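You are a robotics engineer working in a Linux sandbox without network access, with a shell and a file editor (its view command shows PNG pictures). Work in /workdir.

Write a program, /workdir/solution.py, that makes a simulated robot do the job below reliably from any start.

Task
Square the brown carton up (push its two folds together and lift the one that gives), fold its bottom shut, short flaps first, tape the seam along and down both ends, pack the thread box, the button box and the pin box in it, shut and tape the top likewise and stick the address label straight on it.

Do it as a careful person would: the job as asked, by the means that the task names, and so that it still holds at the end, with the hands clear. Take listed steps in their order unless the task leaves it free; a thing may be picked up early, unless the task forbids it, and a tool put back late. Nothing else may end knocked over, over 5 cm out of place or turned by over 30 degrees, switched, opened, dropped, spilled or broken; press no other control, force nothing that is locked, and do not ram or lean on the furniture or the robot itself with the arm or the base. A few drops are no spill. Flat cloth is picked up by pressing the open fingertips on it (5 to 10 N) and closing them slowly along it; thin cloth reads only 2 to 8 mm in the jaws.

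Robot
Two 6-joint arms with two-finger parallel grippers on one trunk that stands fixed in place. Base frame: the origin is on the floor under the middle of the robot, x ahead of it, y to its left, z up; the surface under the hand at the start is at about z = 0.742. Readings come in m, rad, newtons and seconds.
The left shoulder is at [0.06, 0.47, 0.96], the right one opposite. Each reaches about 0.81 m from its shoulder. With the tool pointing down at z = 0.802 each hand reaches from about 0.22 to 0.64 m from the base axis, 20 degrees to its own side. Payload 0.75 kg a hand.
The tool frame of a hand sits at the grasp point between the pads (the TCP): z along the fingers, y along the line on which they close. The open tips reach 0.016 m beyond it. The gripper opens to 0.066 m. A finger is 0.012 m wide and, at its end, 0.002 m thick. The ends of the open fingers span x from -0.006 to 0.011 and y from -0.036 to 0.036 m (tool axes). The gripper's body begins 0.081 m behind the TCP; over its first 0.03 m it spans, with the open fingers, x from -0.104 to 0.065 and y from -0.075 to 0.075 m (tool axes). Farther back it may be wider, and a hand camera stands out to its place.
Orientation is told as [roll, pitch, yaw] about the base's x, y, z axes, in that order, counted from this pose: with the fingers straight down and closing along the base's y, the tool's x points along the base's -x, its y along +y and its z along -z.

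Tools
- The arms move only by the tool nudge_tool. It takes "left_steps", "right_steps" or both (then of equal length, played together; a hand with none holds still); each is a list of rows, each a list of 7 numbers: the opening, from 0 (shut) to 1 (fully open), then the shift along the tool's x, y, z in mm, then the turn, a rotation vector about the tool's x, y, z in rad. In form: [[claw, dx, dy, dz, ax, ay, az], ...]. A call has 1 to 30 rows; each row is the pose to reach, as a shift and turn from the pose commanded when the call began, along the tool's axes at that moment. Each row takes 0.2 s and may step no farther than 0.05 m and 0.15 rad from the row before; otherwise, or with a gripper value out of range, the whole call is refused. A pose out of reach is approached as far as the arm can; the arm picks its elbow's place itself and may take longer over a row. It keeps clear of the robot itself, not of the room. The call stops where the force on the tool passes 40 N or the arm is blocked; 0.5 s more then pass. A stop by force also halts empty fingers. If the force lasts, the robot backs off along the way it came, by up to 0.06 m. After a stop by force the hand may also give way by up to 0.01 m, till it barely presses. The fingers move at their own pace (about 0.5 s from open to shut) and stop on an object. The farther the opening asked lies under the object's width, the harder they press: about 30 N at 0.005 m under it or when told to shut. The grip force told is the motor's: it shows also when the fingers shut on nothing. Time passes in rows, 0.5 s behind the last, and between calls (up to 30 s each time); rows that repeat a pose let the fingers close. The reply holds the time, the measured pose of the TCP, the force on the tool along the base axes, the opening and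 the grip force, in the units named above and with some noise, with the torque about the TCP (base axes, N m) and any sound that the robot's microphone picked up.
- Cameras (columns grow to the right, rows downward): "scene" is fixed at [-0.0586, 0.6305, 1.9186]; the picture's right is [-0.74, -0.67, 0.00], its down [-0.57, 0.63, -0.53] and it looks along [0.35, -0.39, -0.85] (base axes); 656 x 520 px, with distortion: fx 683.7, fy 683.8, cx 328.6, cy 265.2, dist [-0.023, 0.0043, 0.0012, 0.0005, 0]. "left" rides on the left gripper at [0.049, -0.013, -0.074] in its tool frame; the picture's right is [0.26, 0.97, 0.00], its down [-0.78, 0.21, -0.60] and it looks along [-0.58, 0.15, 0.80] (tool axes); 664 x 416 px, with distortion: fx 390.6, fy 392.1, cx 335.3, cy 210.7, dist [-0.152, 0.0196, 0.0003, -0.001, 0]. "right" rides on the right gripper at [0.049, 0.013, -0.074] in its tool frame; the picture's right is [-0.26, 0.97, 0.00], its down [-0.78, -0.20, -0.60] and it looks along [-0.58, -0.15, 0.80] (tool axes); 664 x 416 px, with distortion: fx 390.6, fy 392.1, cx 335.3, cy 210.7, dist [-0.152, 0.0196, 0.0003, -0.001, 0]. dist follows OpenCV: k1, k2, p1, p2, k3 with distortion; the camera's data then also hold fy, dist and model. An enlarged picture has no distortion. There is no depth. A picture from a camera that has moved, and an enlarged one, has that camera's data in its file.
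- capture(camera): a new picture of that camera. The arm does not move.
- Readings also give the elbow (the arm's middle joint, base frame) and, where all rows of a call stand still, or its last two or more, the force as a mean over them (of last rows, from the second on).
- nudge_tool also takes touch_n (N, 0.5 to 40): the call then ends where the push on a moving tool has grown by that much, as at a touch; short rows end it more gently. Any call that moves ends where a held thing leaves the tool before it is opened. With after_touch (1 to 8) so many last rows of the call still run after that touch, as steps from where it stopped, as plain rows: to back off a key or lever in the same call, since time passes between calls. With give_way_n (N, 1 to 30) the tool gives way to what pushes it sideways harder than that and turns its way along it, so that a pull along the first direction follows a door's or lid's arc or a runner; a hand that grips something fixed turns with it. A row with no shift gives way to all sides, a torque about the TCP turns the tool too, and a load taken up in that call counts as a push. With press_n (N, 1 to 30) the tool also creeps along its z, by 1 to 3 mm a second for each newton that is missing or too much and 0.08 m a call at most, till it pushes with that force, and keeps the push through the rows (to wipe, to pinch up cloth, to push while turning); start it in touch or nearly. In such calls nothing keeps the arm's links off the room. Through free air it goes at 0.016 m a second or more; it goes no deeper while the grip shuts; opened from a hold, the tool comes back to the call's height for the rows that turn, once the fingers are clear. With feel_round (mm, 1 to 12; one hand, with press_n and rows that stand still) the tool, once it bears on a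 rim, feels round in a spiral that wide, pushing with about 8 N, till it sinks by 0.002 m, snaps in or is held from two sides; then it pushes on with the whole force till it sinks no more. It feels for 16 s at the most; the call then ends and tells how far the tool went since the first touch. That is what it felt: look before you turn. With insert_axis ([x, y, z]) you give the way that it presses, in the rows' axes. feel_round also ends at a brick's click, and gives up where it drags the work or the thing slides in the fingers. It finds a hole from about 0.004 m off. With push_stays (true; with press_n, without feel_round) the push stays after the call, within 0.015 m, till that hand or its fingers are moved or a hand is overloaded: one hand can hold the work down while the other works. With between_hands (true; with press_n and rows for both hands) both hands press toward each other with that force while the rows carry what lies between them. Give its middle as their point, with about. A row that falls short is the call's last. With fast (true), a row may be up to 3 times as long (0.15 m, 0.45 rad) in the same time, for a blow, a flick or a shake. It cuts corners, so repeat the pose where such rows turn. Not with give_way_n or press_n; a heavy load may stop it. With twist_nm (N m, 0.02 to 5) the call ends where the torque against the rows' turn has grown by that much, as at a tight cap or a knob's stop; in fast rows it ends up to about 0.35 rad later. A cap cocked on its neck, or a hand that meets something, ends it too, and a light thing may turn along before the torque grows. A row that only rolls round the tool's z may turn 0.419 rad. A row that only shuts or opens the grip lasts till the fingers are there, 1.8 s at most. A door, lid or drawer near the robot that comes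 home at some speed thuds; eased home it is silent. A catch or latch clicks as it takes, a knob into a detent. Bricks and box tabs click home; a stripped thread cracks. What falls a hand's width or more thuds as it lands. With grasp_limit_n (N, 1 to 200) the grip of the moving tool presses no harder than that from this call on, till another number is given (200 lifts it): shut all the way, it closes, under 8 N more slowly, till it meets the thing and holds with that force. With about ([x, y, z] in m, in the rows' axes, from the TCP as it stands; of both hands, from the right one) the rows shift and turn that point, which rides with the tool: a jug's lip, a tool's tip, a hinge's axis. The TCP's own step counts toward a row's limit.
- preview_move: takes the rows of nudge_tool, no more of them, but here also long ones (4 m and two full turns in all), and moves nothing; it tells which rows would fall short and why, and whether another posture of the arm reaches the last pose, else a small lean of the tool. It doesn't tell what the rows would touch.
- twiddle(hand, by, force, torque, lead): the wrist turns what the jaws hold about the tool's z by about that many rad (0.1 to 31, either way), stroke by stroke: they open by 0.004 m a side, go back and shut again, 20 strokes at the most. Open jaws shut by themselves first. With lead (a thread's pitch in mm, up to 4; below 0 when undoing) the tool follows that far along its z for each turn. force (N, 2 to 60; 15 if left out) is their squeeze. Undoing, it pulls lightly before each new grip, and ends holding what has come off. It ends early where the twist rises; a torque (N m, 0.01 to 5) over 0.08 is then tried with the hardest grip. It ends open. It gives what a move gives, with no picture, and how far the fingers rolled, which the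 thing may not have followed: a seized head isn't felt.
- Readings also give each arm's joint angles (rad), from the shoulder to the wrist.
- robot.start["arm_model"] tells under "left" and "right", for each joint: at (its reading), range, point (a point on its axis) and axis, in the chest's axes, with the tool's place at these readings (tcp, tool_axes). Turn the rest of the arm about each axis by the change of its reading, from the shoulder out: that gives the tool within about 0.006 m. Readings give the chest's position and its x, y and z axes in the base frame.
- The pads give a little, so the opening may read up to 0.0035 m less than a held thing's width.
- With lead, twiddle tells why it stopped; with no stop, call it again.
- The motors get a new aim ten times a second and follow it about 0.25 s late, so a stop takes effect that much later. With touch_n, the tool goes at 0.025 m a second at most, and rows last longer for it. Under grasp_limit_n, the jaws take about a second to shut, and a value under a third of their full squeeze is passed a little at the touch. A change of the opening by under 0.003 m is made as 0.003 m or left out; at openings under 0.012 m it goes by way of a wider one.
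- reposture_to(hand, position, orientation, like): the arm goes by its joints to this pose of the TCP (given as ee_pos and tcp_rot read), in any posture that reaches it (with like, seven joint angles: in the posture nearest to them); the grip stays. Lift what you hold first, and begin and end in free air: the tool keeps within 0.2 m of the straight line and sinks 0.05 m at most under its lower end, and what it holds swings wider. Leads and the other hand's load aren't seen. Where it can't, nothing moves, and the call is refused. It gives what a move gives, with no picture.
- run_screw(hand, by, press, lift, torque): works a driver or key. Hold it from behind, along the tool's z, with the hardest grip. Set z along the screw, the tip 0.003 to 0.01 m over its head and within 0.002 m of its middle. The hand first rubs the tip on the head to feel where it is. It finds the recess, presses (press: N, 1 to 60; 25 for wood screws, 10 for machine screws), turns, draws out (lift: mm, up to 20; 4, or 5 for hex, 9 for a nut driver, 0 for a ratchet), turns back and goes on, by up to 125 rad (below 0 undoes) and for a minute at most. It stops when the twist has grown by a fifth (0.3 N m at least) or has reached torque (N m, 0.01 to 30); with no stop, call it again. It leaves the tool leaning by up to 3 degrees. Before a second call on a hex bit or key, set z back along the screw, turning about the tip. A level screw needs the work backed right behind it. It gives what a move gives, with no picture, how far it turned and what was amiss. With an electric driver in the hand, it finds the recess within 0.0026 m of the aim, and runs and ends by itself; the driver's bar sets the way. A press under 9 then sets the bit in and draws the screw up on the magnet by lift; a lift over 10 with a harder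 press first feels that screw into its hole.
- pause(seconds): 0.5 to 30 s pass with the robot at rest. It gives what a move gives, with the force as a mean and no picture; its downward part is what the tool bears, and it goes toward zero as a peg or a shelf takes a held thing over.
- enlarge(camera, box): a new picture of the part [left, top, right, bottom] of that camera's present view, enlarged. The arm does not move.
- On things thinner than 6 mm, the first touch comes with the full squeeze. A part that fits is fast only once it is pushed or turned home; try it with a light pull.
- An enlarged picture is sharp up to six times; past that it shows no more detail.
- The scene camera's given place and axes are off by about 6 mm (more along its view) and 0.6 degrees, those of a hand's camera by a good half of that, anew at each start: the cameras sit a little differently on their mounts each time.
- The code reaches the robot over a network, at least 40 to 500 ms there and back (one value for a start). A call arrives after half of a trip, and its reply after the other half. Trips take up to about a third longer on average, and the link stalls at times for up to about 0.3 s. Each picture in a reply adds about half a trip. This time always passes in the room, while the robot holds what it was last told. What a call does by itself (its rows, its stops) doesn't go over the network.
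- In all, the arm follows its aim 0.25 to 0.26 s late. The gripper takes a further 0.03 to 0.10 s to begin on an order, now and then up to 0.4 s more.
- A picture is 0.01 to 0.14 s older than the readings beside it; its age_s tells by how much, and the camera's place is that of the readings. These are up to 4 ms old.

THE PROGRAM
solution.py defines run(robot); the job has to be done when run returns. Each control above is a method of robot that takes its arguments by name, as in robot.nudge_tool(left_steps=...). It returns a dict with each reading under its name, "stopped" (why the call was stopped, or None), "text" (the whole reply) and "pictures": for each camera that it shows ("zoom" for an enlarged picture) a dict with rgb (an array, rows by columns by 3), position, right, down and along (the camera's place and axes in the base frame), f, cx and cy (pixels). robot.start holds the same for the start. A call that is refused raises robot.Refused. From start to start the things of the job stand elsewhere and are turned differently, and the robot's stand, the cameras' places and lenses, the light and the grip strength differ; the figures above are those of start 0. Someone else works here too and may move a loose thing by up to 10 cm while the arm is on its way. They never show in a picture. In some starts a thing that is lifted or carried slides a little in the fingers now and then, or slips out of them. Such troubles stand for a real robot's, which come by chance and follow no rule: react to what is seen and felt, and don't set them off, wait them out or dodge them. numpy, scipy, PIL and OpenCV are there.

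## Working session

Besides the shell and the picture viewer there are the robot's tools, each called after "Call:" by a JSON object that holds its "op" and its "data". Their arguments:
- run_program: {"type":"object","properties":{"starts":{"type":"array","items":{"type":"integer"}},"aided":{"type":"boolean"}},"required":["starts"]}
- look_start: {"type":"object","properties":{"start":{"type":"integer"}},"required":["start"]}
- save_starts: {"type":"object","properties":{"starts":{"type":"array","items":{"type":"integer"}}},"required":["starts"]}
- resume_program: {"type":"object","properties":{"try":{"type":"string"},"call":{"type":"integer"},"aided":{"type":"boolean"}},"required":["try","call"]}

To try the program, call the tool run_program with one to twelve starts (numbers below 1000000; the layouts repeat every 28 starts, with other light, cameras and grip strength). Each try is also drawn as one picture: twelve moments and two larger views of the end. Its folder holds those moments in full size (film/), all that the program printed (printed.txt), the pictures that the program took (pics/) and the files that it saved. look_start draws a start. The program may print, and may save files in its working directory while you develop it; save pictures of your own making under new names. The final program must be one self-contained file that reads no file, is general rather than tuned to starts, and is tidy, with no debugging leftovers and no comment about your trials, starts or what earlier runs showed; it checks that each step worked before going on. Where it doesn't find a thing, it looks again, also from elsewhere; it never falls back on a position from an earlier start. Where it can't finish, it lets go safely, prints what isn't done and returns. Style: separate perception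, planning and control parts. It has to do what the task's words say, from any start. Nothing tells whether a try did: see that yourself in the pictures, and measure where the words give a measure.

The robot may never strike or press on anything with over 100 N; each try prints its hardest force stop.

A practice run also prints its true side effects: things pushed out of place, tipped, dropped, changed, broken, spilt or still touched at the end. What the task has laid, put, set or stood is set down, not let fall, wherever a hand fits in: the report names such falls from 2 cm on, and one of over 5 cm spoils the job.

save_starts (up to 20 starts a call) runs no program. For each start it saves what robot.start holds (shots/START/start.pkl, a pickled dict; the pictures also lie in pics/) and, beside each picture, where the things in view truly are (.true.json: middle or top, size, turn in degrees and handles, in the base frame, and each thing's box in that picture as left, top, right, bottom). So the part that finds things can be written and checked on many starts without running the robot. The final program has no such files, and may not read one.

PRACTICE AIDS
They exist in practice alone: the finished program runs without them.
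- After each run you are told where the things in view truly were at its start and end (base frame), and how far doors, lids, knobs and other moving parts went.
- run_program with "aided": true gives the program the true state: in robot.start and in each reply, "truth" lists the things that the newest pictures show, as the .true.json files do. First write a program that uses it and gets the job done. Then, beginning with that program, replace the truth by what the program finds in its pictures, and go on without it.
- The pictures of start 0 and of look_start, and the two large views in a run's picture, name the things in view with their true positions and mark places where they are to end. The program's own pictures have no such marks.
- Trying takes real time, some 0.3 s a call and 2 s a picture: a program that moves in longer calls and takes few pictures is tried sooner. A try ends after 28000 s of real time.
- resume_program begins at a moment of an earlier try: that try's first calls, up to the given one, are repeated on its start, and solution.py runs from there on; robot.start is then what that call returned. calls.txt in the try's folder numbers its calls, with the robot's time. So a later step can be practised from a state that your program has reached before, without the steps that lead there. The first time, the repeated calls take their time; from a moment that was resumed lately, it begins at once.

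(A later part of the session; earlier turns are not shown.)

```bash
cd /workdir && ls runs/098_start15 && cat runs/098_start15/log.txt 2>/dev/null | tail -40; cat runs/098_start15/printed.txt | tail -30; grep -n "def peek" -A14 dev/harness.py; sed -n 1,110p src/56_paths2.py
```

```text
4.pkl
calls.txt
film
film.png
log.txt
moves.pkl
pics
printed.txt
shots.pkl
solution.py
[169] closing place [ 0.433 -0.082  0.861] -30 [ 0.44  -0.085  0.861] -30 0.17 0.12
[169] fold 0.002579022100443266
[174] track [ 0.433 -0.082  0.861] -30 [86. -0.  0.  0. -1.] 0.84
[174]    true (array([ 0.428, -0.084,  0.861]), -30.0) ftf=1 lw=86 rw=86 ([0.388, -0.144, 0.861], -30.0, 90)
[179] st0 |l [-97  24  56] lag[ 0  3 -1] F[ 2 -1  5] g46 |r [99 21 52] lag[ 1  1 -3] F[-4 -8 -2] g46 carton [-3 -5  0] ftf=1
[181] st1 |l [-82  24  57] lag[-1  2 -1] F[-15  11  -6] g46 |r [82 20 56] lag[-1  0 -1] F[10 18  1] g46 carton [-3 -5  0] ftf=1
[183] st2 |l [-65  20  55] lag[-2 -1  0] F[-20  11  -2] g46 |r [70 18 54] lag[ 5 -3 -1] F[ -1 -11  -2] g47 carton [-3 -7  0] ftf=2 lbf=17 rbf=14
[185] st3 |l [-45  20  43] lag[-1 -1 -1] F[ 8 -8  8] g46 |r [48 21 42] lag[ 2  0 -1] F[ 0 -8  1] g46 carton [-3 -6  0] Ktf=1 lbf=45 rbf=44
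[187] st4 |l [-39  23  26] lag[1 1 4] F[-14   8   3] g33 |r [39 23 24] lag[-2  1  3] F[1 2 8] g33 carton [-3 -5  0] Kbf=-1 Ktf=3 lbf=67 rbf=69
[189] st5 |l [-47  26   3] lag[1 3 2] F[-6  6  3] g13 |r [45 25  0] lag[-6  3 -1] F[-10 -16   1] g12 carton [-2 -4  0] Kbf=-1 Ktf=3 lbf=92 rbf=93
[191] st6 |l [-61  26 -19] lag[1 4 1] F[ 19 -11   2] g0 |r [ 64  21 -24] lag[ 0 -1 -4] F[-1  3  6] g0 carton [-3 -5  0] Kbf=-1 Ktf=2 lbf=116 rbf=123
[193] st7 |l [-73  22 -29] lag[-2  0  1] F[-12  11   1] g0 |r [ 74  21 -32] lag[ 1 -1 -1] F[-12 -16   3] g0 carton [-2 -6  0] Kbf=-1 Ktf=1 lbf=140 rbf=139
[195] st8 |l [-79  31 -29] lag[7 9 8] F[ 31 -12   2] g0 |r [ 73  30 -32] lag[-15   7   4] F[-18 -15   6] g0 carton [-4  1  0] Kbf=-1 Ktf=7 lbf=144 rbf=141
[202] track [ 0.433 -0.084  0.861] -29 [88. -1. 91. -1. 91.] 0.77
[202]    true (array([ 0.429, -0.086,  0.861]), -29.0) Kbf=-1 Ktf=1 ftf=1 lbf=93 lw=87 rbf=95 rw=87 ([0.391, -0.147, 0.861], -29.0, 90)
[202] fold 0.00686225026818656
[207] track [ 0.433 -0.086  0.861] -29 [87.  1. 91. -3. 91.] 0.71
[207]    true (array([ 0.429, -0.086,  0.861]), -29.0) Kbf=-1 Ktf=1 ftf=1 lbf=93 lw=87 rbf=95 rw=87 ([0.391, -0.147, 0.861], -29.0, 90)
[212] st0 |l [ 9 75 70] lag[-1 -1  3] F[-4  1  2] g46 |r [  1 -65  60] lag[-1  2 -1] F[0 1 4] g46 carton [-4 -2  0] Kbf=-1 Ktf=1 ftf=1 lbf=93 rbf=95
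[214] st1 |l [ 9 64 67] lag[ 0  1 -1] F[-20   4  -2] g46 |r [  2 -52  61] lag[ 0  0 -1] F[-3 -9 -2] g46 carton [-4 -4  0] Kbf=1 Ktf=1 ftf=1 lbf=90 rbf=89
[216] st2 |l [15 56 58] lag[ 6 14 -5] F[-20  11   0] g46 |r [  4 -32  57] lag[ 1 -1 -1] F[ -4 -16  -1] g47 carton [-3 -2  0] Kbf=14 Ktf=1 fbf=21 lbf=88 rbf=87
[218] st3 |l [14 45 51] lag[ 6 13  2] F[-17  10   3] g33 |r [  4 -23  44] lag[ 1  0 -2] F[ 1 -2  8] g33 carton [-3 -7  0] Kbf=28 fbf=49 ftf=5 lbf=88 rbf=88
[220] st4 |l [12 33 34] lag[5 8 9] F[-5  3  8] g19 |r [  4 -15  29] lag[2 3 5] F[1 2 8] g19 carton [-4 -8  0] Kbf=54 fbf=68 ftf=3 lbf=89 rbf=89
[222] st5 |l [ 6 32 13] lag[ 2  4 10] F[ 6 -2 11] g5 |r [  3 -21   7] lag[1 2 4] F[1 3 7] g6 carton [-3 -9  0] Kbf=77 fbf=88 ftf=4 lbf=90 rbf=90
[229] track [ 0.429 -0.09   0.861] -29 [89. 53. 84. 50. 85.] 0.79
[229]    true (array([ 0.424, -0.092,  0.861]), -29.0) Kbf=51 fbf=53 ftf=2 lbf=88 lw=88 rbf=88 rw=88 ([0.388, -0.154, 0.861], -29.0, 90)
[229] CKPT 4 t=430 real=308 cpu=6
127:def peek(place,tag,c):
128-    place.shoot_closely(c.top,.2); T=G['seen']; o=f'{tag}'
129-    for s in SIDES:
130-        H=place.arms[s]; o+=f" |{s[0]} {(c.R.T@(H.tips-c.top)*1000).round().astype(int)} lag{(c.R.T@(H.pose[0]-H.aim.p)*1000).round().astype(int)} F{(c.R.T@H.force).round().astype(int)} g{H.opening*1000:.0f}"
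131-    W=[vec(*T[k]['centre']) for k in ('brown carton','brown carton back wall') if k in T]
132-    if len(W)==2: o+=f" carton {(c.R.T@(np.mean(W,0)-c.centre)*1000).round().astype(int)}"
133-    log(o,' '.join(f"{''.join(w[0] if w!='back' else 'K' for w in n.split()[2:])}={t['now']:.0f}" for n,t in sorted(T.items()) if 'now' in t and 'flap' in n and abs(t['now'])>.9))
# ---- turning the standing carton ----

def turning_paths(carton, target):
    """Ways in which the left hand can pinch an upright flap and draw the carton along by it."""
    short = carton.joints[UPPER + NEAR_END] < 15
    out = -X if short else Y
    hinge = ((LENGTH if short else WIDTH) + CARD) / 2 * out - short * SHORT_FLAP_DROP * Z
    for lean, roll in itertools.product((0, 12, 24, 36), (-90, 90)):
        path = []
        for share in np.linspace(0, 1, 9):
            axes = glide(carton, target, min(1.3 * share, 1)).R
            top = carton.top + share ** 2 * (target.top - carton.top)
            point = top + axes @ (hinge + 0.029 * blend(Z, out, share ** 2 * lean))
            R = within_reach(LEFT, point, aimed(heading(-axes @ out), share ** 2 * lean, roll), ZERO)
            path.append(Goal(point, R, 0.7, ZERO))
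        above = path[0].p + 0.075 * Z
        yield [path[0]._replace(p=above, R=within_reach(LEFT, above, path[0].R, ZERO))] + path


# ---- folding flaps: the flap's angle, the fingertip's radius, tilt, opening and force ----

SHORT_FOLD = ((-12, 0.088, 22, 0.7, 0), (-16, 0.055, 22, 0.7, 0), (0, 0.053, 22, 0.7, 0),
              (20, 0.053, 22, 0.7, 4), (45, 0.052, 22, 0.7, 5), (70, 0.05, 22, 0.5, 4),
              (90, 0.046, 22, 0.2, 4), (115, 0.042, 20, 0, 5), (135, 0.04, 15, 0, 5),
              (160, 0.036, 12, 0, 6))
SHORT_RETURN = ((135, 0.04, 15, 0, 3), (110, 0.04, 20, 0, 0), (80, 0.04, 22, 0, 0),
                (45, 0.06, 22, 0, 0), (20, 0.11, 22, 0, 0))
LONG_FOLD = ((-10, 0.095, 30, 0.7, 0), (-16, 0.052, 30, 0.7, 0), (0, 0.05, 30, 0.7, 0),
             (25, 0.05, 30, 0.7, 4), (45, 0.05, 35, 0.5, 5), (70, 0.048, 38, 0.3, 5),
             (92, 0.045, 38, 0.1, 6))
LONG_RETURN = ((70, 0.048, 38, 0.1, 2), (40, 0.05, 35, 0.1, 0), (10, 0.08, 35, 0.1, 0))
BRACING = ((-12, 0.088, 22, 0.7, 0), (20, -0.016, 22, 0.7, 0),
           *((0, -0.014, 22, 0.7, force) for force in (1, 3, 3, 2, 1)),
           (20, -0.016, 22, 0.7, 0), (-12, 0.088, 22, 0.7, 0))


def on_flap(side, hinge, inward, lean, angle, radius, tilt, grip, force):
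    """The fingers astride a flap, with the pad of the outer one on it."""
    R = turn(inward, lean) @ aimed(heading(inward), tilt, -90 if side == LEFT else 90)
    pad = vec(0.003, -JAW / 2 * grip * np.sign(R[:, 1] @ inward), TIP)
    normal = blend(inward, -Z, angle)
    point = hinge + radius * blend(Z, inward, angle) - 0.002 * normal
    R = within_reach(side, point, R, pad)
    return Goal(point - R @ pad, R, grip, force * normal)


def from_rest(stages, rest):
    """The stages of a fold for a flap that already stands at the angle rest."""
    rest -= np.clip(rest, -6, 3)
    return [(angle + rest if angle < 0 else max(angle, rest), *more) for angle, *more in stages]


def folding_stages(carton, short):
    """Each hand's stages of folding a pair of flaps, and how many of them come before the return.

    The two pushes balance as long as the flaps stand alike. If one is far ahead, its hand braces
    the wall instead, while the other flap catches up.
    """
    fold, back = (SHORT_FOLD, SHORT_RETURN) if short else (LONG_FOLD, LONG_RETURN)
    rests = dict(zip((RIGHT, LEFT), carton.joints[list(SHORT_FLAPS if short else LONG_FLAPS)]))
    behind, ahead = sorted(SIDES, key=rests.get)
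    if rests[behind] < min(rests[ahead] - 15, 38):
        count = len(BRACING) - 2
        return {ahead: BRACING, behind: from_rest(fold[:count] + back[-2:], rests[behind])}, count
    return {side: from_rest(fold + back, rests[side]) for side in SIDES}, len(fold)


def flap_paths(side, carton, short, stages):
    """Paths on which a hand can go through the stages at its flap."""
    sign = 1 if side == LEFT else -1
    if short:
        inward, across = sign * carton.u, blend(carton.u, carton.v, carton.corner_angle)
        middle = carton.top - (LENGTH + CARD) / 2 * inward - SHORT_FLAP_DROP * Z
        hinges = [middle + aside * across for aside in (0.02, 0.035, 0.005)]
        leans = (0, -11, 11) if side == LEFT else (-11, 0, -22)
    else:
        inward = -sign * carton.v
        hinges = [carton.top - (WIDTH + CARD) / 2 * inward]
        leans = (-22, -11, -33, 0) if side == LEFT else (0, 11, -11)
    for flatter, hinge, lean in itertools.product((0, 13), hinges, leans):
        yield [on_flap(side, hinge, inward, lean, angle, radius, tilt + flatter * (angle < 100), *more)
               for angle, radius, tilt, *more in stages]


def folding_paths(carton, short, obstacles):
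    """Paths on which both hands fold a pair of flaps, where their return begins, their strain."""
    paths, (stages, count) = {}, folding_stages(carton, short)
    if short:
        blocks = carton.blocks()
        obstacles = obstacles.plus([blocks[3 + flap]._replace(half=blocks[3 + flap].half - 0.014)
                                    for flap in LONG_FLAPS])
    for side in (RIGHT, LEFT):
        paths[side] = easiest(side, flap_paths(side, carton, short, stages[side]), obstacles,
                              beside=paths.get(RIGHT))[0]
    return paths, count, strain(paths, obstacles)


# ---- taping: the roller's place along and above the seam, the handle's rise, the force ----

GUN_GRASP, GUN_GRASP_TILT, GUN_HANG = vec(-0.089, -0.025, -0.007), 24, 48
SWINGING_GRIP = 22
GUN_BALLS = np.c_[[ROLLER, vec(0.095, -0.033, 0), vec(0.054, -0.038, 0), ZERO, vec(-0.076, -0.023, 0),
                   vec(-0.166, -0.025, 0)], (0.03, 0.03, 0.035, 0.062, 0.03, 0.022)]
HANGING_GUN = KINDS[GUN].model.at(ZERO).carried((GUN_GRASP, aimed(0, GUN_HANG, 180)), HOME)
TAPE_NEAR = ((0.143, 0.03, 72, 0, 0), (0.135, -0.04, 78, 0, 0), (0.124, -0.04, 78, 0, 0))
TAPE_UP = ((0.116, -0.04, 78, 0, 0), (0.109, -0.04, 78, -7, 0), (0.109, -0.002, 78, -7, 0))
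TAPE_OVER = ((0.111, 0.008, 78, -4, 0), (0.111, 0.028, 77, -1, 0))
TAPE_IN = ((0.088, 0.026, 77, -1, 0),)
TAPE_ON = ((0.085, 0.014, 77, -1, -12), (0.035, 0.014, 77, -1, -12))
TAPE_ALONG = ((-0.03, 0.014, 65, -1, -12), (-0.104, 0.014, 45, -1, -10))
```

```bash
cd /workdir && cat src/10_geometry.py src/20_arm.py src/40_calibration.py src/50_planning.py
```

```text
"""Squares up a flat carton, shuts and tapes its bottom, packs it, shuts, tapes and labels it.

The file has five parts: geometry and the model of the arms, perception (pictures to the places
of things), planning (places to hand paths), control (hand paths to calls of the robot) and the
job itself, in which every step is looked at and repeated until it has worked.
Lengths are in metres, forces in newtons and angles in degrees, save joint angles and rotation
vectors, which are in radians.
"""
import itertools
from contextlib import suppress
from typing import NamedTuple

import cv2
import numpy as np
from scipy.optimize import least_squares
from scipy.spatial.transform import Rotation

# ======================================================================================
# Geometry
# ======================================================================================

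X, Y, Z = np.eye(3)
ZERO = np.zeros(3)
LEVEL = np.eye(3)
HOME = (ZERO, LEVEL)
DOWN = np.diag([-1.0, 1.0, -1.0])


class Trouble(Exception):
    """A step did not go as it should."""


# Pictures that show nothing of what is looked for can leave a fit without any points.
FAILURES = (Trouble, ValueError, np.linalg.LinAlgError, cv2.error)


def vec(*parts):
    return np.array(parts, float)


def norm(v):
    return np.linalg.norm(v, axis=-1)


def unit(v):
    return v / np.maximum(norm(v), 1e-12)[..., None]


def dot(a, b):
    return np.einsum("...i,...i->...", a, b)


def turned(R, v):
    return np.einsum("...ij,...j->...i", R, v)


def rot(vector):
    return cv2.Rodrigues(np.asarray(vector, float))[0]


def rotvec(R):
    return Rotation.from_matrix(R).as_rotvec()


def about(axis, angle):
    """Rotations by angles in radians about the coordinate axis with this index."""
    i, j = (axis + 1) % 3, (axis + 2) % 3
    R = np.zeros(np.shape(angle) + (3, 3))
    R[..., axis, axis] = 1
    R[..., i, i] = R[..., j, j] = np.cos(angle)
    R[..., j, i] = np.sin(angle)
    R[..., i, j] = -R[..., j, i]
    return R


def turn(axis, degrees):
    return rot(np.radians(degrees) * axis)


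def heading(v):
    return np.degrees(np.arctan2(v[1], v[0]))


def slope(v):
    return np.degrees(np.arcsin(np.clip(v[2] / norm(v), -1, 1)))


def blend(a, b, degrees):
    """The direction that lies so many degrees from a toward b, which is square to a."""
    return np.cos(np.radians(degrees)) * a + np.sin(np.radians(degrees)) * b


def bearing(degrees):
    return blend(X, Y, degrees)


def wrap(angle, period=360.0):
    return (angle + period / 2) % period - period / 2


def axes_from(z, y):
    z = unit(z)
    y = unit(y - z * (y @ z))
    return np.column_stack([np.cross(y, z), y, z])


def aimed(toward, tilt, roll=0.0):
    """Tool axes that lean from straight down by tilt, the tips toward a heading."""
    return turn(Z, toward) @ turn(Y, -tilt) @ DOWN @ turn(Z, roll)


def ramp(x, start, end):
    return np.clip((x - start) / (end - start), 0, 1)


class Block(NamedTuple):
    """An obstacle."""
    centre: np.ndarray
    half: np.ndarray
    axes: np.ndarray = LEVEL

    def distance(self, points):
        beyond = np.abs((points - self.centre) @ self.axes) - self.half
        return norm(np.maximum(beyond, 0)) + np.minimum(beyond.max(-1), 0)


class Goal(NamedTuple):
    """A pose of a hand with its opening and the force it is to exert; None keeps what is."""
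    p: np.ndarray = None
    R: np.ndarray = None
    grip: float = None
    push: np.ndarray = None

    def by(self, shift=ZERO, **changes):
        return self._replace(p=self.p + shift, **changes)


def between(a, b, share):
    return b._replace(p=a.p + share * (b.p - a.p), R=a.R @ rot(share * rotvec(a.R.T @ b.R)))
# ======================================================================================
# Model of the arms
# ======================================================================================

SIDES = LEFT, RIGHT = "left", "right"
OTHER = {LEFT: RIGHT, RIGHT: LEFT}
SHOULDER = {LEFT: vec(0.06, 0.47, 0.96), RIGHT: vec(0.06, -0.47, 0.96)}
UPPER_ARM, FOREARM, HAND_LENGTH, UPPER_ARM_BEND = 0.3058, 0.3, 0.2, 0.196
JOINT_LOW = vec(-1.9, -1.815, 0.1, -3.05, -1.83, -3.05)
JOINT_HIGH = vec(1.9, 1.2217, 3.1, 3.05, 2.199, 3.05)
JOINT_WEIGHT = vec(0.5, 0.5, 0.4, 0.2, 0.25, 0.12)
JOINT_STIFFNESS = vec(75, 330, 400, 75, 165, 25)
JOINT_FRICTION = vec(0.003, 0.0037, 0.0037, 0.004, 0.004, 0.004)
JOINT_DRAG = vec(0.15, 0.5, 0.4, 0.1, 0.15, 0.1)
NEUTRAL = vec(0, 0, 1.5, 0, 1, 0)
TIP = 0.016
JAW = 0.066
CAMERA_PLACE = {LEFT: vec(0.049, -0.013, -0.074), RIGHT: vec(0.049, 0.013, -0.074)}
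CAMERA_AXES = {LEFT: axes_from(vec(-0.58, 0.15, 0.8), vec(-0.78, 0.21, -0.6)),
               RIGHT: axes_from(vec(-0.58, -0.15, 0.8), vec(-0.78, -0.2, -0.6))}


class Chain:
    """Where the links of an arm are at joint angles q, of shape (..., 6)."""

    def __init__(self, side, q):
        self.side = side
        self.base = about(2, q[..., 0])
        self.fore = self.base @ about(1, q[..., 1] + q[..., 2])
        self.rolled = self.fore @ about(2, q[..., 3])
        self.R = self.rolled @ about(1, q[..., 4]) @ about(2, q[..., 5])
        upper = self.base @ about(1, q[..., 1] + UPPER_ARM_BEND)
        self.elbow = SHOULDER[side] + UPPER_ARM * upper[..., 2]
        self.wrist = self.elbow + FOREARM * self.fore[..., 2]
        self.p = self.wrist + HAND_LENGTH * self.R[..., 2]
        self.shoulder = np.broadcast_to(SHOULDER[side], self.p.shape)

    def torques(self, point, force):
        """Joint torques that a force at a point of the hand amounts to."""
        axes = (self.base[..., 2], self.base[..., 1], self.base[..., 1], self.fore[..., 2],
                self.rolled[..., 1], self.R[..., 2])
        pivots = (self.shoulder, self.shoulder, self.elbow, self.wrist, self.wrist, self.wrist)
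        return np.stack([dot(a, np.cross(point - o, force)) for a, o in zip(axes, pivots)], -1)

    def weight_torques(self, load, load_centre):
        masses = ((0.79, self.shoulder + 0.69 * (self.elbow - self.shoulder), 2),
                  (0.73, self.elbow + 0.62 * (self.wrist - self.elbow), 4),
                  (0.705, self.wrist + self.R @ vec(-0.008, 0, 0.1), 6),
                  (load, self.p + self.R @ load_centre, 6))
        return sum(self.torques(centre, -9.81 * mass * Z) * (np.arange(6) < joints)
                   for mass, centre, joints in masses)

    def balls(self, grip, cargo=None):
        """Centres and radii of balls that cover the hand, what it carries and the forearm."""
        hand = hand_balls(self.side, grip)
        if cargo is not None:
            hand = np.vstack([hand, cargo])
        along = np.linspace(0, 0.85, 7)[:, None]
        forearm = self.elbow[..., None, :] + along * (self.wrist - self.elbow)[..., None, :]
        centres = self.p[..., None, :] + hand[:, :3] @ np.swapaxes(self.R, -1, -2)
        return np.concatenate([centres, forearm], -2), np.r_[hand[:, 3], np.full(7, 0.036)]

    def silhouette(self, grip):
        """Balls that cover the whole arm, for telling where it may show in a picture."""
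        centres, radii = self.balls(grip)
        along = np.linspace(0, 1, 6)[:, None]
        foot = (self.shoulder - 0.08 * Z)[..., None, :]
        upper = foot + along * (self.elbow[..., None, :] - foot)
        return np.concatenate([centres, upper], -2), np.r_[radii, np.linspace(0.1, 0.055, 6)]


def hand_balls(side, grip):
    finger = ((0.003, 0.001, 0.011, 0.006), (0.002, 0.003, -0.002, 0.01),
              (0.002, 0.005, -0.018, 0.014), (0.001, 0.008, -0.038, 0.02),
              (0.0, 0.008, -0.06, 0.024))
    return np.array(
        [(x, sign * (JAW / 2 * grip + y), z, r) for sign in (-1, 1) for x, y, z, r in finger]
        + [(x, y, -0.093, 0.019) for x in (-0.016, 0.017) for y in np.linspace(-0.062, 0.062, 5)]
        + [(0.05, CAMERA_PLACE[side][1], -0.082, 0.019), (-0.096, 0, -0.116, 0.031),
           (-0.056, 0, -0.11, 0.025)]
        + [(0, 0, z, 0.042) for z in (-0.135, -0.168, -0.2)])


def posture(side, p, R):
    """Joint angles for tool poses, with the wrist bent forward; NaN where out of reach."""
    wrist = p - HAND_LENGTH * R[..., 2] - SHOULDER[side]
    azimuth = np.arctan2(wrist[..., 1], wrist[..., 0])
    out, up, span = norm(wrist[..., :2]), wrist[..., 2], norm(wrist)
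    cosine = (UPPER_ARM ** 2 + span ** 2 - FOREARM ** 2) / (2 * UPPER_ARM * span)
    upper = np.arctan2(out, up) - np.arccos(np.where(np.abs(cosine) < 1, cosine, np.nan))
    fore = np.arctan2(out - UPPER_ARM * np.sin(upper), up - UPPER_ARM * np.cos(upper))
    M = np.swapaxes(about(2, azimuth) @ about(1, fore), -1, -2) @ R
    elbow = (fore - upper) % (2 * np.pi)
    return np.stack([azimuth, upper - UPPER_ARM_BEND, elbow + UPPER_ARM_BEND,
                     np.arctan2(M[..., 1, 2], M[..., 0, 2]),
                     np.arccos(np.clip(M[..., 2, 2], -1, 1)),
                     np.arctan2(M[..., 2, 1], -M[..., 2, 0])], -1)


def nearest_form(q, near):
    """Of the joint angles that give the same tool pose as q, those nearest to near."""
    flipped = q * vec(1, 1, 1, 1, -1, 1) + vec(0, 0, 0, np.pi, 0, np.pi)
    a, b = wrap(q - near, 2 * np.pi), wrap(flipped - near, 2 * np.pi)
    return near + np.where((np.abs(b).sum(-1) < np.abs(a).sum(-1))[..., None], b, a)


def joint_path(side, p, R, start=None):
    """Unbroken joint angles for the poses along the last leading axis of p and R."""
    q = posture(side, p, R)
    previous = q[..., 0, :] if start is None else start
    for i in range(q.shape[-2]):
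        previous = q[..., i, :] = nearest_form(q[..., i, :], previous)
    return q


def joint_room(q):
    """Distance in radians from the nearest joint limit; negative where out of reach."""
    return np.nan_to_num(np.minimum(q - JOINT_LOW, JOINT_HIGH - q).min(-1), nan=-1.0)


def joint_distance(a, b):
    return norm((a - b) * JOINT_WEIGHT)


def tips_at(point, R, grip=None, push=None):
    return Goal(point - TIP * R[:, 2], R, grip, push)


def within_reach(side, point, R, offset=TIP * Z, reach=0.583):
    """Leans R about the tool point at offset, which lies at point, until the arm reaches."""
    for _ in range(60):
        back = -R @ (offset + HAND_LENGTH * Z)
        wrist = point + back - SHOULDER[side]
        if norm(wrist) <= reach:
            break
        R = rot(0.015 * unit(np.cross(wrist, back))) @ R
    return R
# ======================================================================================
# Perception: calibration of the arms and cameras on the cutting mat
# ======================================================================================

def corrected(side, q, offsets, pose):
    """Where a frame on the hand, read as pose at joint angles q, is if they lack the offsets."""
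    both = Chain(side, np.array([q, q + offsets]))
    R = both.R[1] @ both.R[0].T
    return both.p[1] + R @ (pose[0] - both.p[0]), R @ pose[1]


class Shot(NamedTuple):
    """A picture as it came, with the joint readings of its hand and the balls of both arms."""
    camera: str
    picture: dict
    q: np.ndarray
    balls: tuple


class Calibration:
    """The errors of the joint readings and of the cameras' mounts, and the place of the mat."""

    HAND_SPREAD = np.r_[0.003, 0.003, 0.005, [0.005] * 3, 0.008, 0.008, 0.008, 0.03, 0.03, 0.06]
    SPREAD = np.r_[HAND_SPREAD, HAND_SPREAD, 0.006, 0.006, 0.01, [0.01] * 3, 0.03, 0.03, 0.03]
    FIRST = {LEFT: 0, RIGHT: 12, "scene": 24}

    def __init__(self, mat):
        self.rough_mat = mat
        self.errors = np.zeros(len(self.SPREAD))
        self.table_colours = {}

    @property
    def mat(self):
        x, y, yaw = self.errors[30:]
        return self.rough_mat.changed(vec(x, y, 0, 0, 0, np.degrees(yaw)))

    def offsets(self, side):
        return self.errors[self.FIRST[side] + 6:][:6].copy()

    def pose(self, shot):
        position, axes = camera_pose(shot.picture)
        mount = self.errors[self.FIRST[shot.camera]:][:6]
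        pose = position + axes @ mount[:3], axes @ rot(mount[3:])
        if shot.camera == "scene":
            return pose
        return corrected(shot.camera, shot.q, self.offsets(shot.camera), pose)

    def view(self, shot):
        return View(shot.picture, shot.balls, self.table_colours.get(shot.camera), self.pose(shot))

    def balance_colours(self, shots):
        """Takes the table's colour for each camera such that the mat gets its proper tint."""
        for camera in self.FIRST:
            own = [shot for shot in shots if shot.camera == camera]
            self.table_colours[camera] = np.median([self.view(s).table_colour for s in own], 0)
            tints = np.vstack([np.c_[view.warmth[view.hue > 0.2], view.hue[view.hue > 0.2]]
                               for view in map(self.view, own)])
            if len(tints):
                self.table_colours[camera] += np.linalg.solve(
                    [(1, 0, -1), (-0.58, 1, -0.42), (1, 1, 1)],
                    np.r_[np.median(tints, 0) - MAT_TINT, 0])

    def fit(self, shots):
        """Fits all errors to the mat's edges in the shots; returns the shots that bear it out."""
        self.balance_colours(shots)
        views = [self.view(shot) for shot in shots]
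        seen = [refine(self.mat, [view], (0.03, 0.03, 0.01, 2, 2, 5),
                       reaches=(0.05, 0.03, 0.015, 0.008, 0.004)) for view in views]
        for reach, slack in ((0.004, 3.0), (0.006, 1.5), (0.003, 0.7)):
            outlines = [Outline(mat, view) for mat, view in zip(seen, views)]
            self._solve(shots, outlines, reach, slack)
            seen = [self.mat] * len(shots)
            for shot, view in zip(shots, views):
                view.position, view.axes = self.pose(shot)
        return [shot for shot, view in zip(shots, views) if self._bears_out(view)]

    def _bears_out(self, view):
        """Whether a view shows both the long and the short edges of the mat where they belong."""
        outline = Outline(self.mat, view)
        found, weight = outline.matches(0.003)
        near = (weight > 0.4) & (norm(found - outline.pixels) < 1.2)
        counts = np.abs(MAT_SHAPE.tangents[outline.index[near], :2]).sum(0)
        return counts.sum() >= 40 and counts.min() >= 8

    def _solve(self, shots, outlines, reach, slack):
        edges = []
        for outline in outlines:
            found, weight = outline.matches(reach)
            keep = weight > 0.4
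            edges.append((outline.index[keep], found[keep], outline.normals[keep]))

        def misses(x):
            self.errors = x * self.SPREAD
            mat = self.mat
            return [dot(outline.view.project(mat.edge_points(index), self.pose(shot)) - found, n)
                    for shot, outline, (index, found, n) in zip(shots, outlines, edges)]

        x = self.errors / self.SPREAD
        for scale in (4 * slack, slack):
            start = np.concatenate(misses(x))
            slopes = np.array([np.concatenate(misses(x + 0.01 * e)) - start
                               for e in np.eye(len(x))]).T / 0.01
            x = x + robust_step(start / scale, slopes / scale, 0.1, x, rounds=25)
        self.errors = x * self.SPREAD
# ======================================================================================
# Planning: free ways and places to look from
# ======================================================================================

TABLE = Block(vec(0.7, 0, TABLE_Z - 0.2), vec(0.5, 1.2, 0.2))
STAND = [Block(vec(-0.022, 0, 0.633), vec(0.2, 0.7, 0.2))] + [
    Block(vec(0.06, y, z), half) for y in (-0.47, 0.47)
    for z, half in ((0.91, vec(0.06, 0.06, 0.08)), (0.84, vec(0.1, 0.1, 0.012)))]
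CLUTTER = Block(vec(0.7, 0, TABLE_Z), vec(0.5, 0.7, 0.08))


def backdrop(x):
    """Where the leaning poster may be as long as it is only known to stand beyond x."""
    axes = turn(Y, 28)
    return Block(vec(x, 0.1, TABLE_Z) + axes @ vec(0.2, 0, 0.15), vec(0.2, 0.33, 0.17), axes)


def poster_block(poster):
    return Block(poster.point(vec(0.145, 0, -0.045)), vec(0.175, 0.235, 0.055), poster.R)


class Obstacles:
    """Blocks, and the balls of the other arm."""

    def __init__(self, blocks, balls=None):
        self.centres, self.halves, self.axes = (np.array(column) for column in zip(*blocks))
        self.blocks, self.balls = blocks, balls

    def plus(self, blocks):
        return Obstacles(self.blocks + blocks, self.balls)

    def gap(self, centres, radii):
        """The least distance from each set of balls, of shape (..., balls, 3)."""
        local = centres @ np.hstack(self.axes) - np.einsum("bi,bij->bj", self.centres,
                                                           self.axes).ravel()
        beyond = np.abs(local.reshape(*centres.shape[:-1], -1, 3)) - self.halves
        outside = np.maximum(beyond, 0)
        gaps = (np.sqrt(dot(outside, outside)) + np.minimum(beyond.max(-1), 0)).min(-1)
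        gap = (gaps - radii).min(-1)
        if self.balls is not None:
            gap = np.minimum(gap, gap_between((centres, radii), self.balls))
        return np.nan_to_num(gap, nan=-1.0)


def gap_between(a, b):
    squares = (dot(a[0], a[0])[..., None] + dot(b[0], b[0])[..., None, :]
               - 2 * a[0] @ np.swapaxes(b[0], -1, -2))
    return (np.sqrt(np.maximum(squares, 0)) - a[1][:, None] - b[1]).min((-1, -2))


def blocked_share(eyes, targets, balls):
    """The share of the targets that the balls hide from each eye."""
    rays = targets - eyes[..., None, :]
    centres = balls[0] - eyes[..., None, :]
    along = unit(rays) @ np.swapaxes(centres, -1, -2)
    aside = dot(centres, centres)[..., None, :] - along ** 2
    return ((aside < balls[1] ** 2) & (along > 0) & (along < norm(rays)[..., None])).any(-1).mean(-1)


def around(point, radius):
    return point + radius * np.array([ZERO, X, -X, Y, -Y, 0.6 * Z, 0.5 * (X + Y), 0.5 * (X - Y),
                                      -0.5 * (X + Y), 0.5 * (Y - X)])


def plan_route(hand, goal, obstacles, room=0.025):
    """Goals that take the hand from where it is to the goal, round the obstacles."""
    side, start = hand.side, hand.aimed_q
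    end = posture(side, goal.p, goal.R)
    if joint_room(end) < 0:
        raise Trouble(f"the {side} hand cannot reach {goal.p.round(3)}")
    grip = hand.aim.grip if goal.grip is None else goal.grip

    def gaps(q):
        return obstacles.gap(*Chain(side, q).balls(max(grip, hand.aim.grip), hand.cargo))

    at_start, at_end = gaps(np.array([start, end])) - 0.002

    def free(a, b):
        q = np.linspace(a, b, int(joint_distance(a, b) / 0.012) + 2)
        need = np.minimum(at_start + 0.15 * joint_distance(q, start),
                          at_end + 0.15 * joint_distance(q, end))
        if hand.upright is not None and (Chain(side, q).R @ hand.upright)[:, 2].min() < -0.25:
            return False
        return (gaps(q) >= np.minimum(need, room)).all()

    corners = [start, end] if free(start, end) else search_way(start, end, free)
    if corners is None:
        raise Trouble(f"the {side} hand finds no free way to {goal.p.round(3)}")
    q = np.vstack([np.linspace(a, b, int(max(joint_distance(a, b) / 0.03,
                                             np.abs(a - b).max() / 0.12)) + 2)[1:]
                   for a, b in zip(corners, corners[1:])])
    chain = Chain(side, q)
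    return [Goal(p, R, grip, ZERO) for p, R in zip(chain.p, chain.R)]


def search_way(start, end, free):
    """Grows a tree from either end until they meet, then cuts the corners of the way."""
    random = np.random.default_rng(0)
    low, high = JOINT_LOW + 0.08, JOINT_HIGH - 0.06
    low[2], low[4] = 0.3, 0.2
    trees = [[[start]], [[end]]]
    for attempt in range(2500):
        mine, theirs = trees[attempt % 2], trees[1 - attempt % 2]
        q = start + (end - start) * random.random()
        q = np.clip(q + random.normal(size=6) * (0.06 + attempt / 4000) / JOINT_WEIGHT, low, high)
        branch = mine[joint_distance(np.array([b[-1] for b in mine]), q).argmin()]
        q = branch[-1] + (q - branch[-1]) * min(1, 0.12 / joint_distance(q, branch[-1]))
        if not free(branch[-1], q):
            continue
        mine.append(branch + [q])
        facing = theirs[joint_distance(np.array([b[-1] for b in theirs]), q).argmin()]
        if free(q, facing[-1]):
            way = (mine[-1] + facing[::-1])[::-1 if attempt % 2 else 1]
            break
    else:
        return None
    for attempt in range(40):
        i, j = np.sort(random.integers(0, len(way) - 1, 2))
        a = way[i] + (way[i + 1] - way[i]) * random.random() * (attempt % 2)
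        b = way[j + 1] + (way[j] - way[j + 1]) * random.random() * (attempt % 2)
        if i < j and free(a, b):
            way = way[:i + 1] + [a, b] * (attempt % 2) + way[j + 1:]
    return way


def easy(q):
    """Whether postures are well within the joints' limits and away from a straight wrist."""
    return (joint_room(q) > 0.12) & (q[..., 2] > 0.4) & (q[..., 4] > 0.3)


def camera_postures(hand, targets, directions, distances, obstacles, random):
    """Free postures in which the hand's camera sees a target over the fingertips."""
    x = unit(np.cross(directions, random.normal(size=directions.shape)))
    camera = np.stack([x, np.cross(directions, x), directions], -1) @ turn(X, -5)
    R = camera @ CAMERA_AXES[hand.side].T
    eyes = targets - distances[:, None] * directions
    q = posture(hand.side, eyes - R @ CAMERA_PLACE[hand.side], R)
    usable = np.flatnonzero(easy(q))
    if len(usable):
        usable = usable[obstacles.gap(*Chain(hand.side, q[usable]).balls(1.0, hand.cargo)) > 0.03]
    if not len(usable):
        raise Trouble(f"the {hand.side} camera has no place to look from")
    return q[usable], eyes[usable], usable


def posture_goal(side, q, grip=None):
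    chain = Chain(side, q)
    return Goal(chain.p, chain.R, grip)


def plan_look(hand, targets, direction, distance, obstacles, scene_eye):
    """A goal from which the hand's camera sees the targets, roughly along a direction."""
    random = np.random.default_rng(0)
    directions = unit(unit(direction) + random.normal(size=(1500, 3)) * 0.3)
    factors = random.uniform(0.8, 1.4, len(directions))
    q, eyes, used = camera_postures(hand, targets.mean(0), directions, distance * factors,
                                    obstacles, random)
    cost = (joint_distance(q, hand.aimed_q) + 1.2 * norm(directions[used] - unit(direction))
            + 0.7 * np.abs(factors[used] - 1) + blocked_share(eyes, targets, obstacles.balls)
            + 0.6 * blocked_share(scene_eye, targets, Chain(hand.side, q).silhouette(1.0)))
    return posture_goal(hand.side, q[cost.argmin()], 1.0 if hand.cargo is None else None)


def plan_rest(hand, targets, obstacles, scene_eye):
    """A goal to the side of the work from which the arm hides little of the targets."""
    sign = 1 if hand.side == LEFT else -1
    poses = [(SHOULDER[hand.side] + out * bearing(sign * angle) + up * Z, aimed(sign * angle, tilt))
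             for angle in (0, 15, 30, 45, 60) for out, up, tilt in ((0.24, 0.04, 10), (0.33, 0.1, 30))]
    q = posture(hand.side, *map(np.array, zip(*poses)))
    chain = Chain(hand.side, q)
    cost = (blocked_share(scene_eye, targets, chain.silhouette(1.0)) + 0.02 * np.abs(q[:, 0])
            + 9 * ~easy(q) + 9 * (obstacles.gap(*chain.balls(1.0, hand.cargo)) < 0.03))
    return posture_goal(hand.side, q[cost.argmin()])


def plan_calibration(hand, mat, obstacles, count, seed):
    """Goals from which the camera sees the mat in postures that tell the arm's errors apart."""
    random = np.random.default_rng(seed)
    directions = unit(random.normal(size=(1200, 3)) * vec(0.45, 0.45, 0) - Z)
    targets = mat.p + random.normal(size=directions.shape) * vec(0.02, 0.03, 0)
    q = camera_postures(hand, targets, directions, random.uniform(0.27, 0.4, len(targets)),
                        obstacles, random)[0]
    chain = Chain(hand.side, q)
    levers = np.stack([chain.torques(mat.p, force) for force in LEVEL], 1)
    turns = np.stack([chain.torques(mat.p + a, b) - chain.torques(mat.p, b)
                      for a, b in ((X, Y), (Y, Z), (Z, X))], 1)
    mount = np.concatenate([chain.R, np.zeros_like(chain.R)], 1)
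    shift = np.broadcast_to(np.eye(6)[:, [0, 1, 3]], mount.shape)
    slopes = np.concatenate([np.concatenate([levers, 0.2 * turns], 1), 0.2 * mount, shift], 2)
    gains = np.swapaxes(slopes, 1, 2) @ slopes
    known, chosen = 1e-3 * np.eye(12), []
    for _ in range(count):
        merit = np.linalg.slogdet(known + gains)[1]
        merit[chosen] = -np.inf
        chosen.append(merit.argmax())
        known = known + gains[chosen[-1]]
    goals, here = [], hand.aimed_q
    while chosen:
        here = q[chosen.pop(joint_distance(q[chosen], here).argmin())]
        goals.append(posture_goal(hand.side, here, 1.0))
    return goals
```

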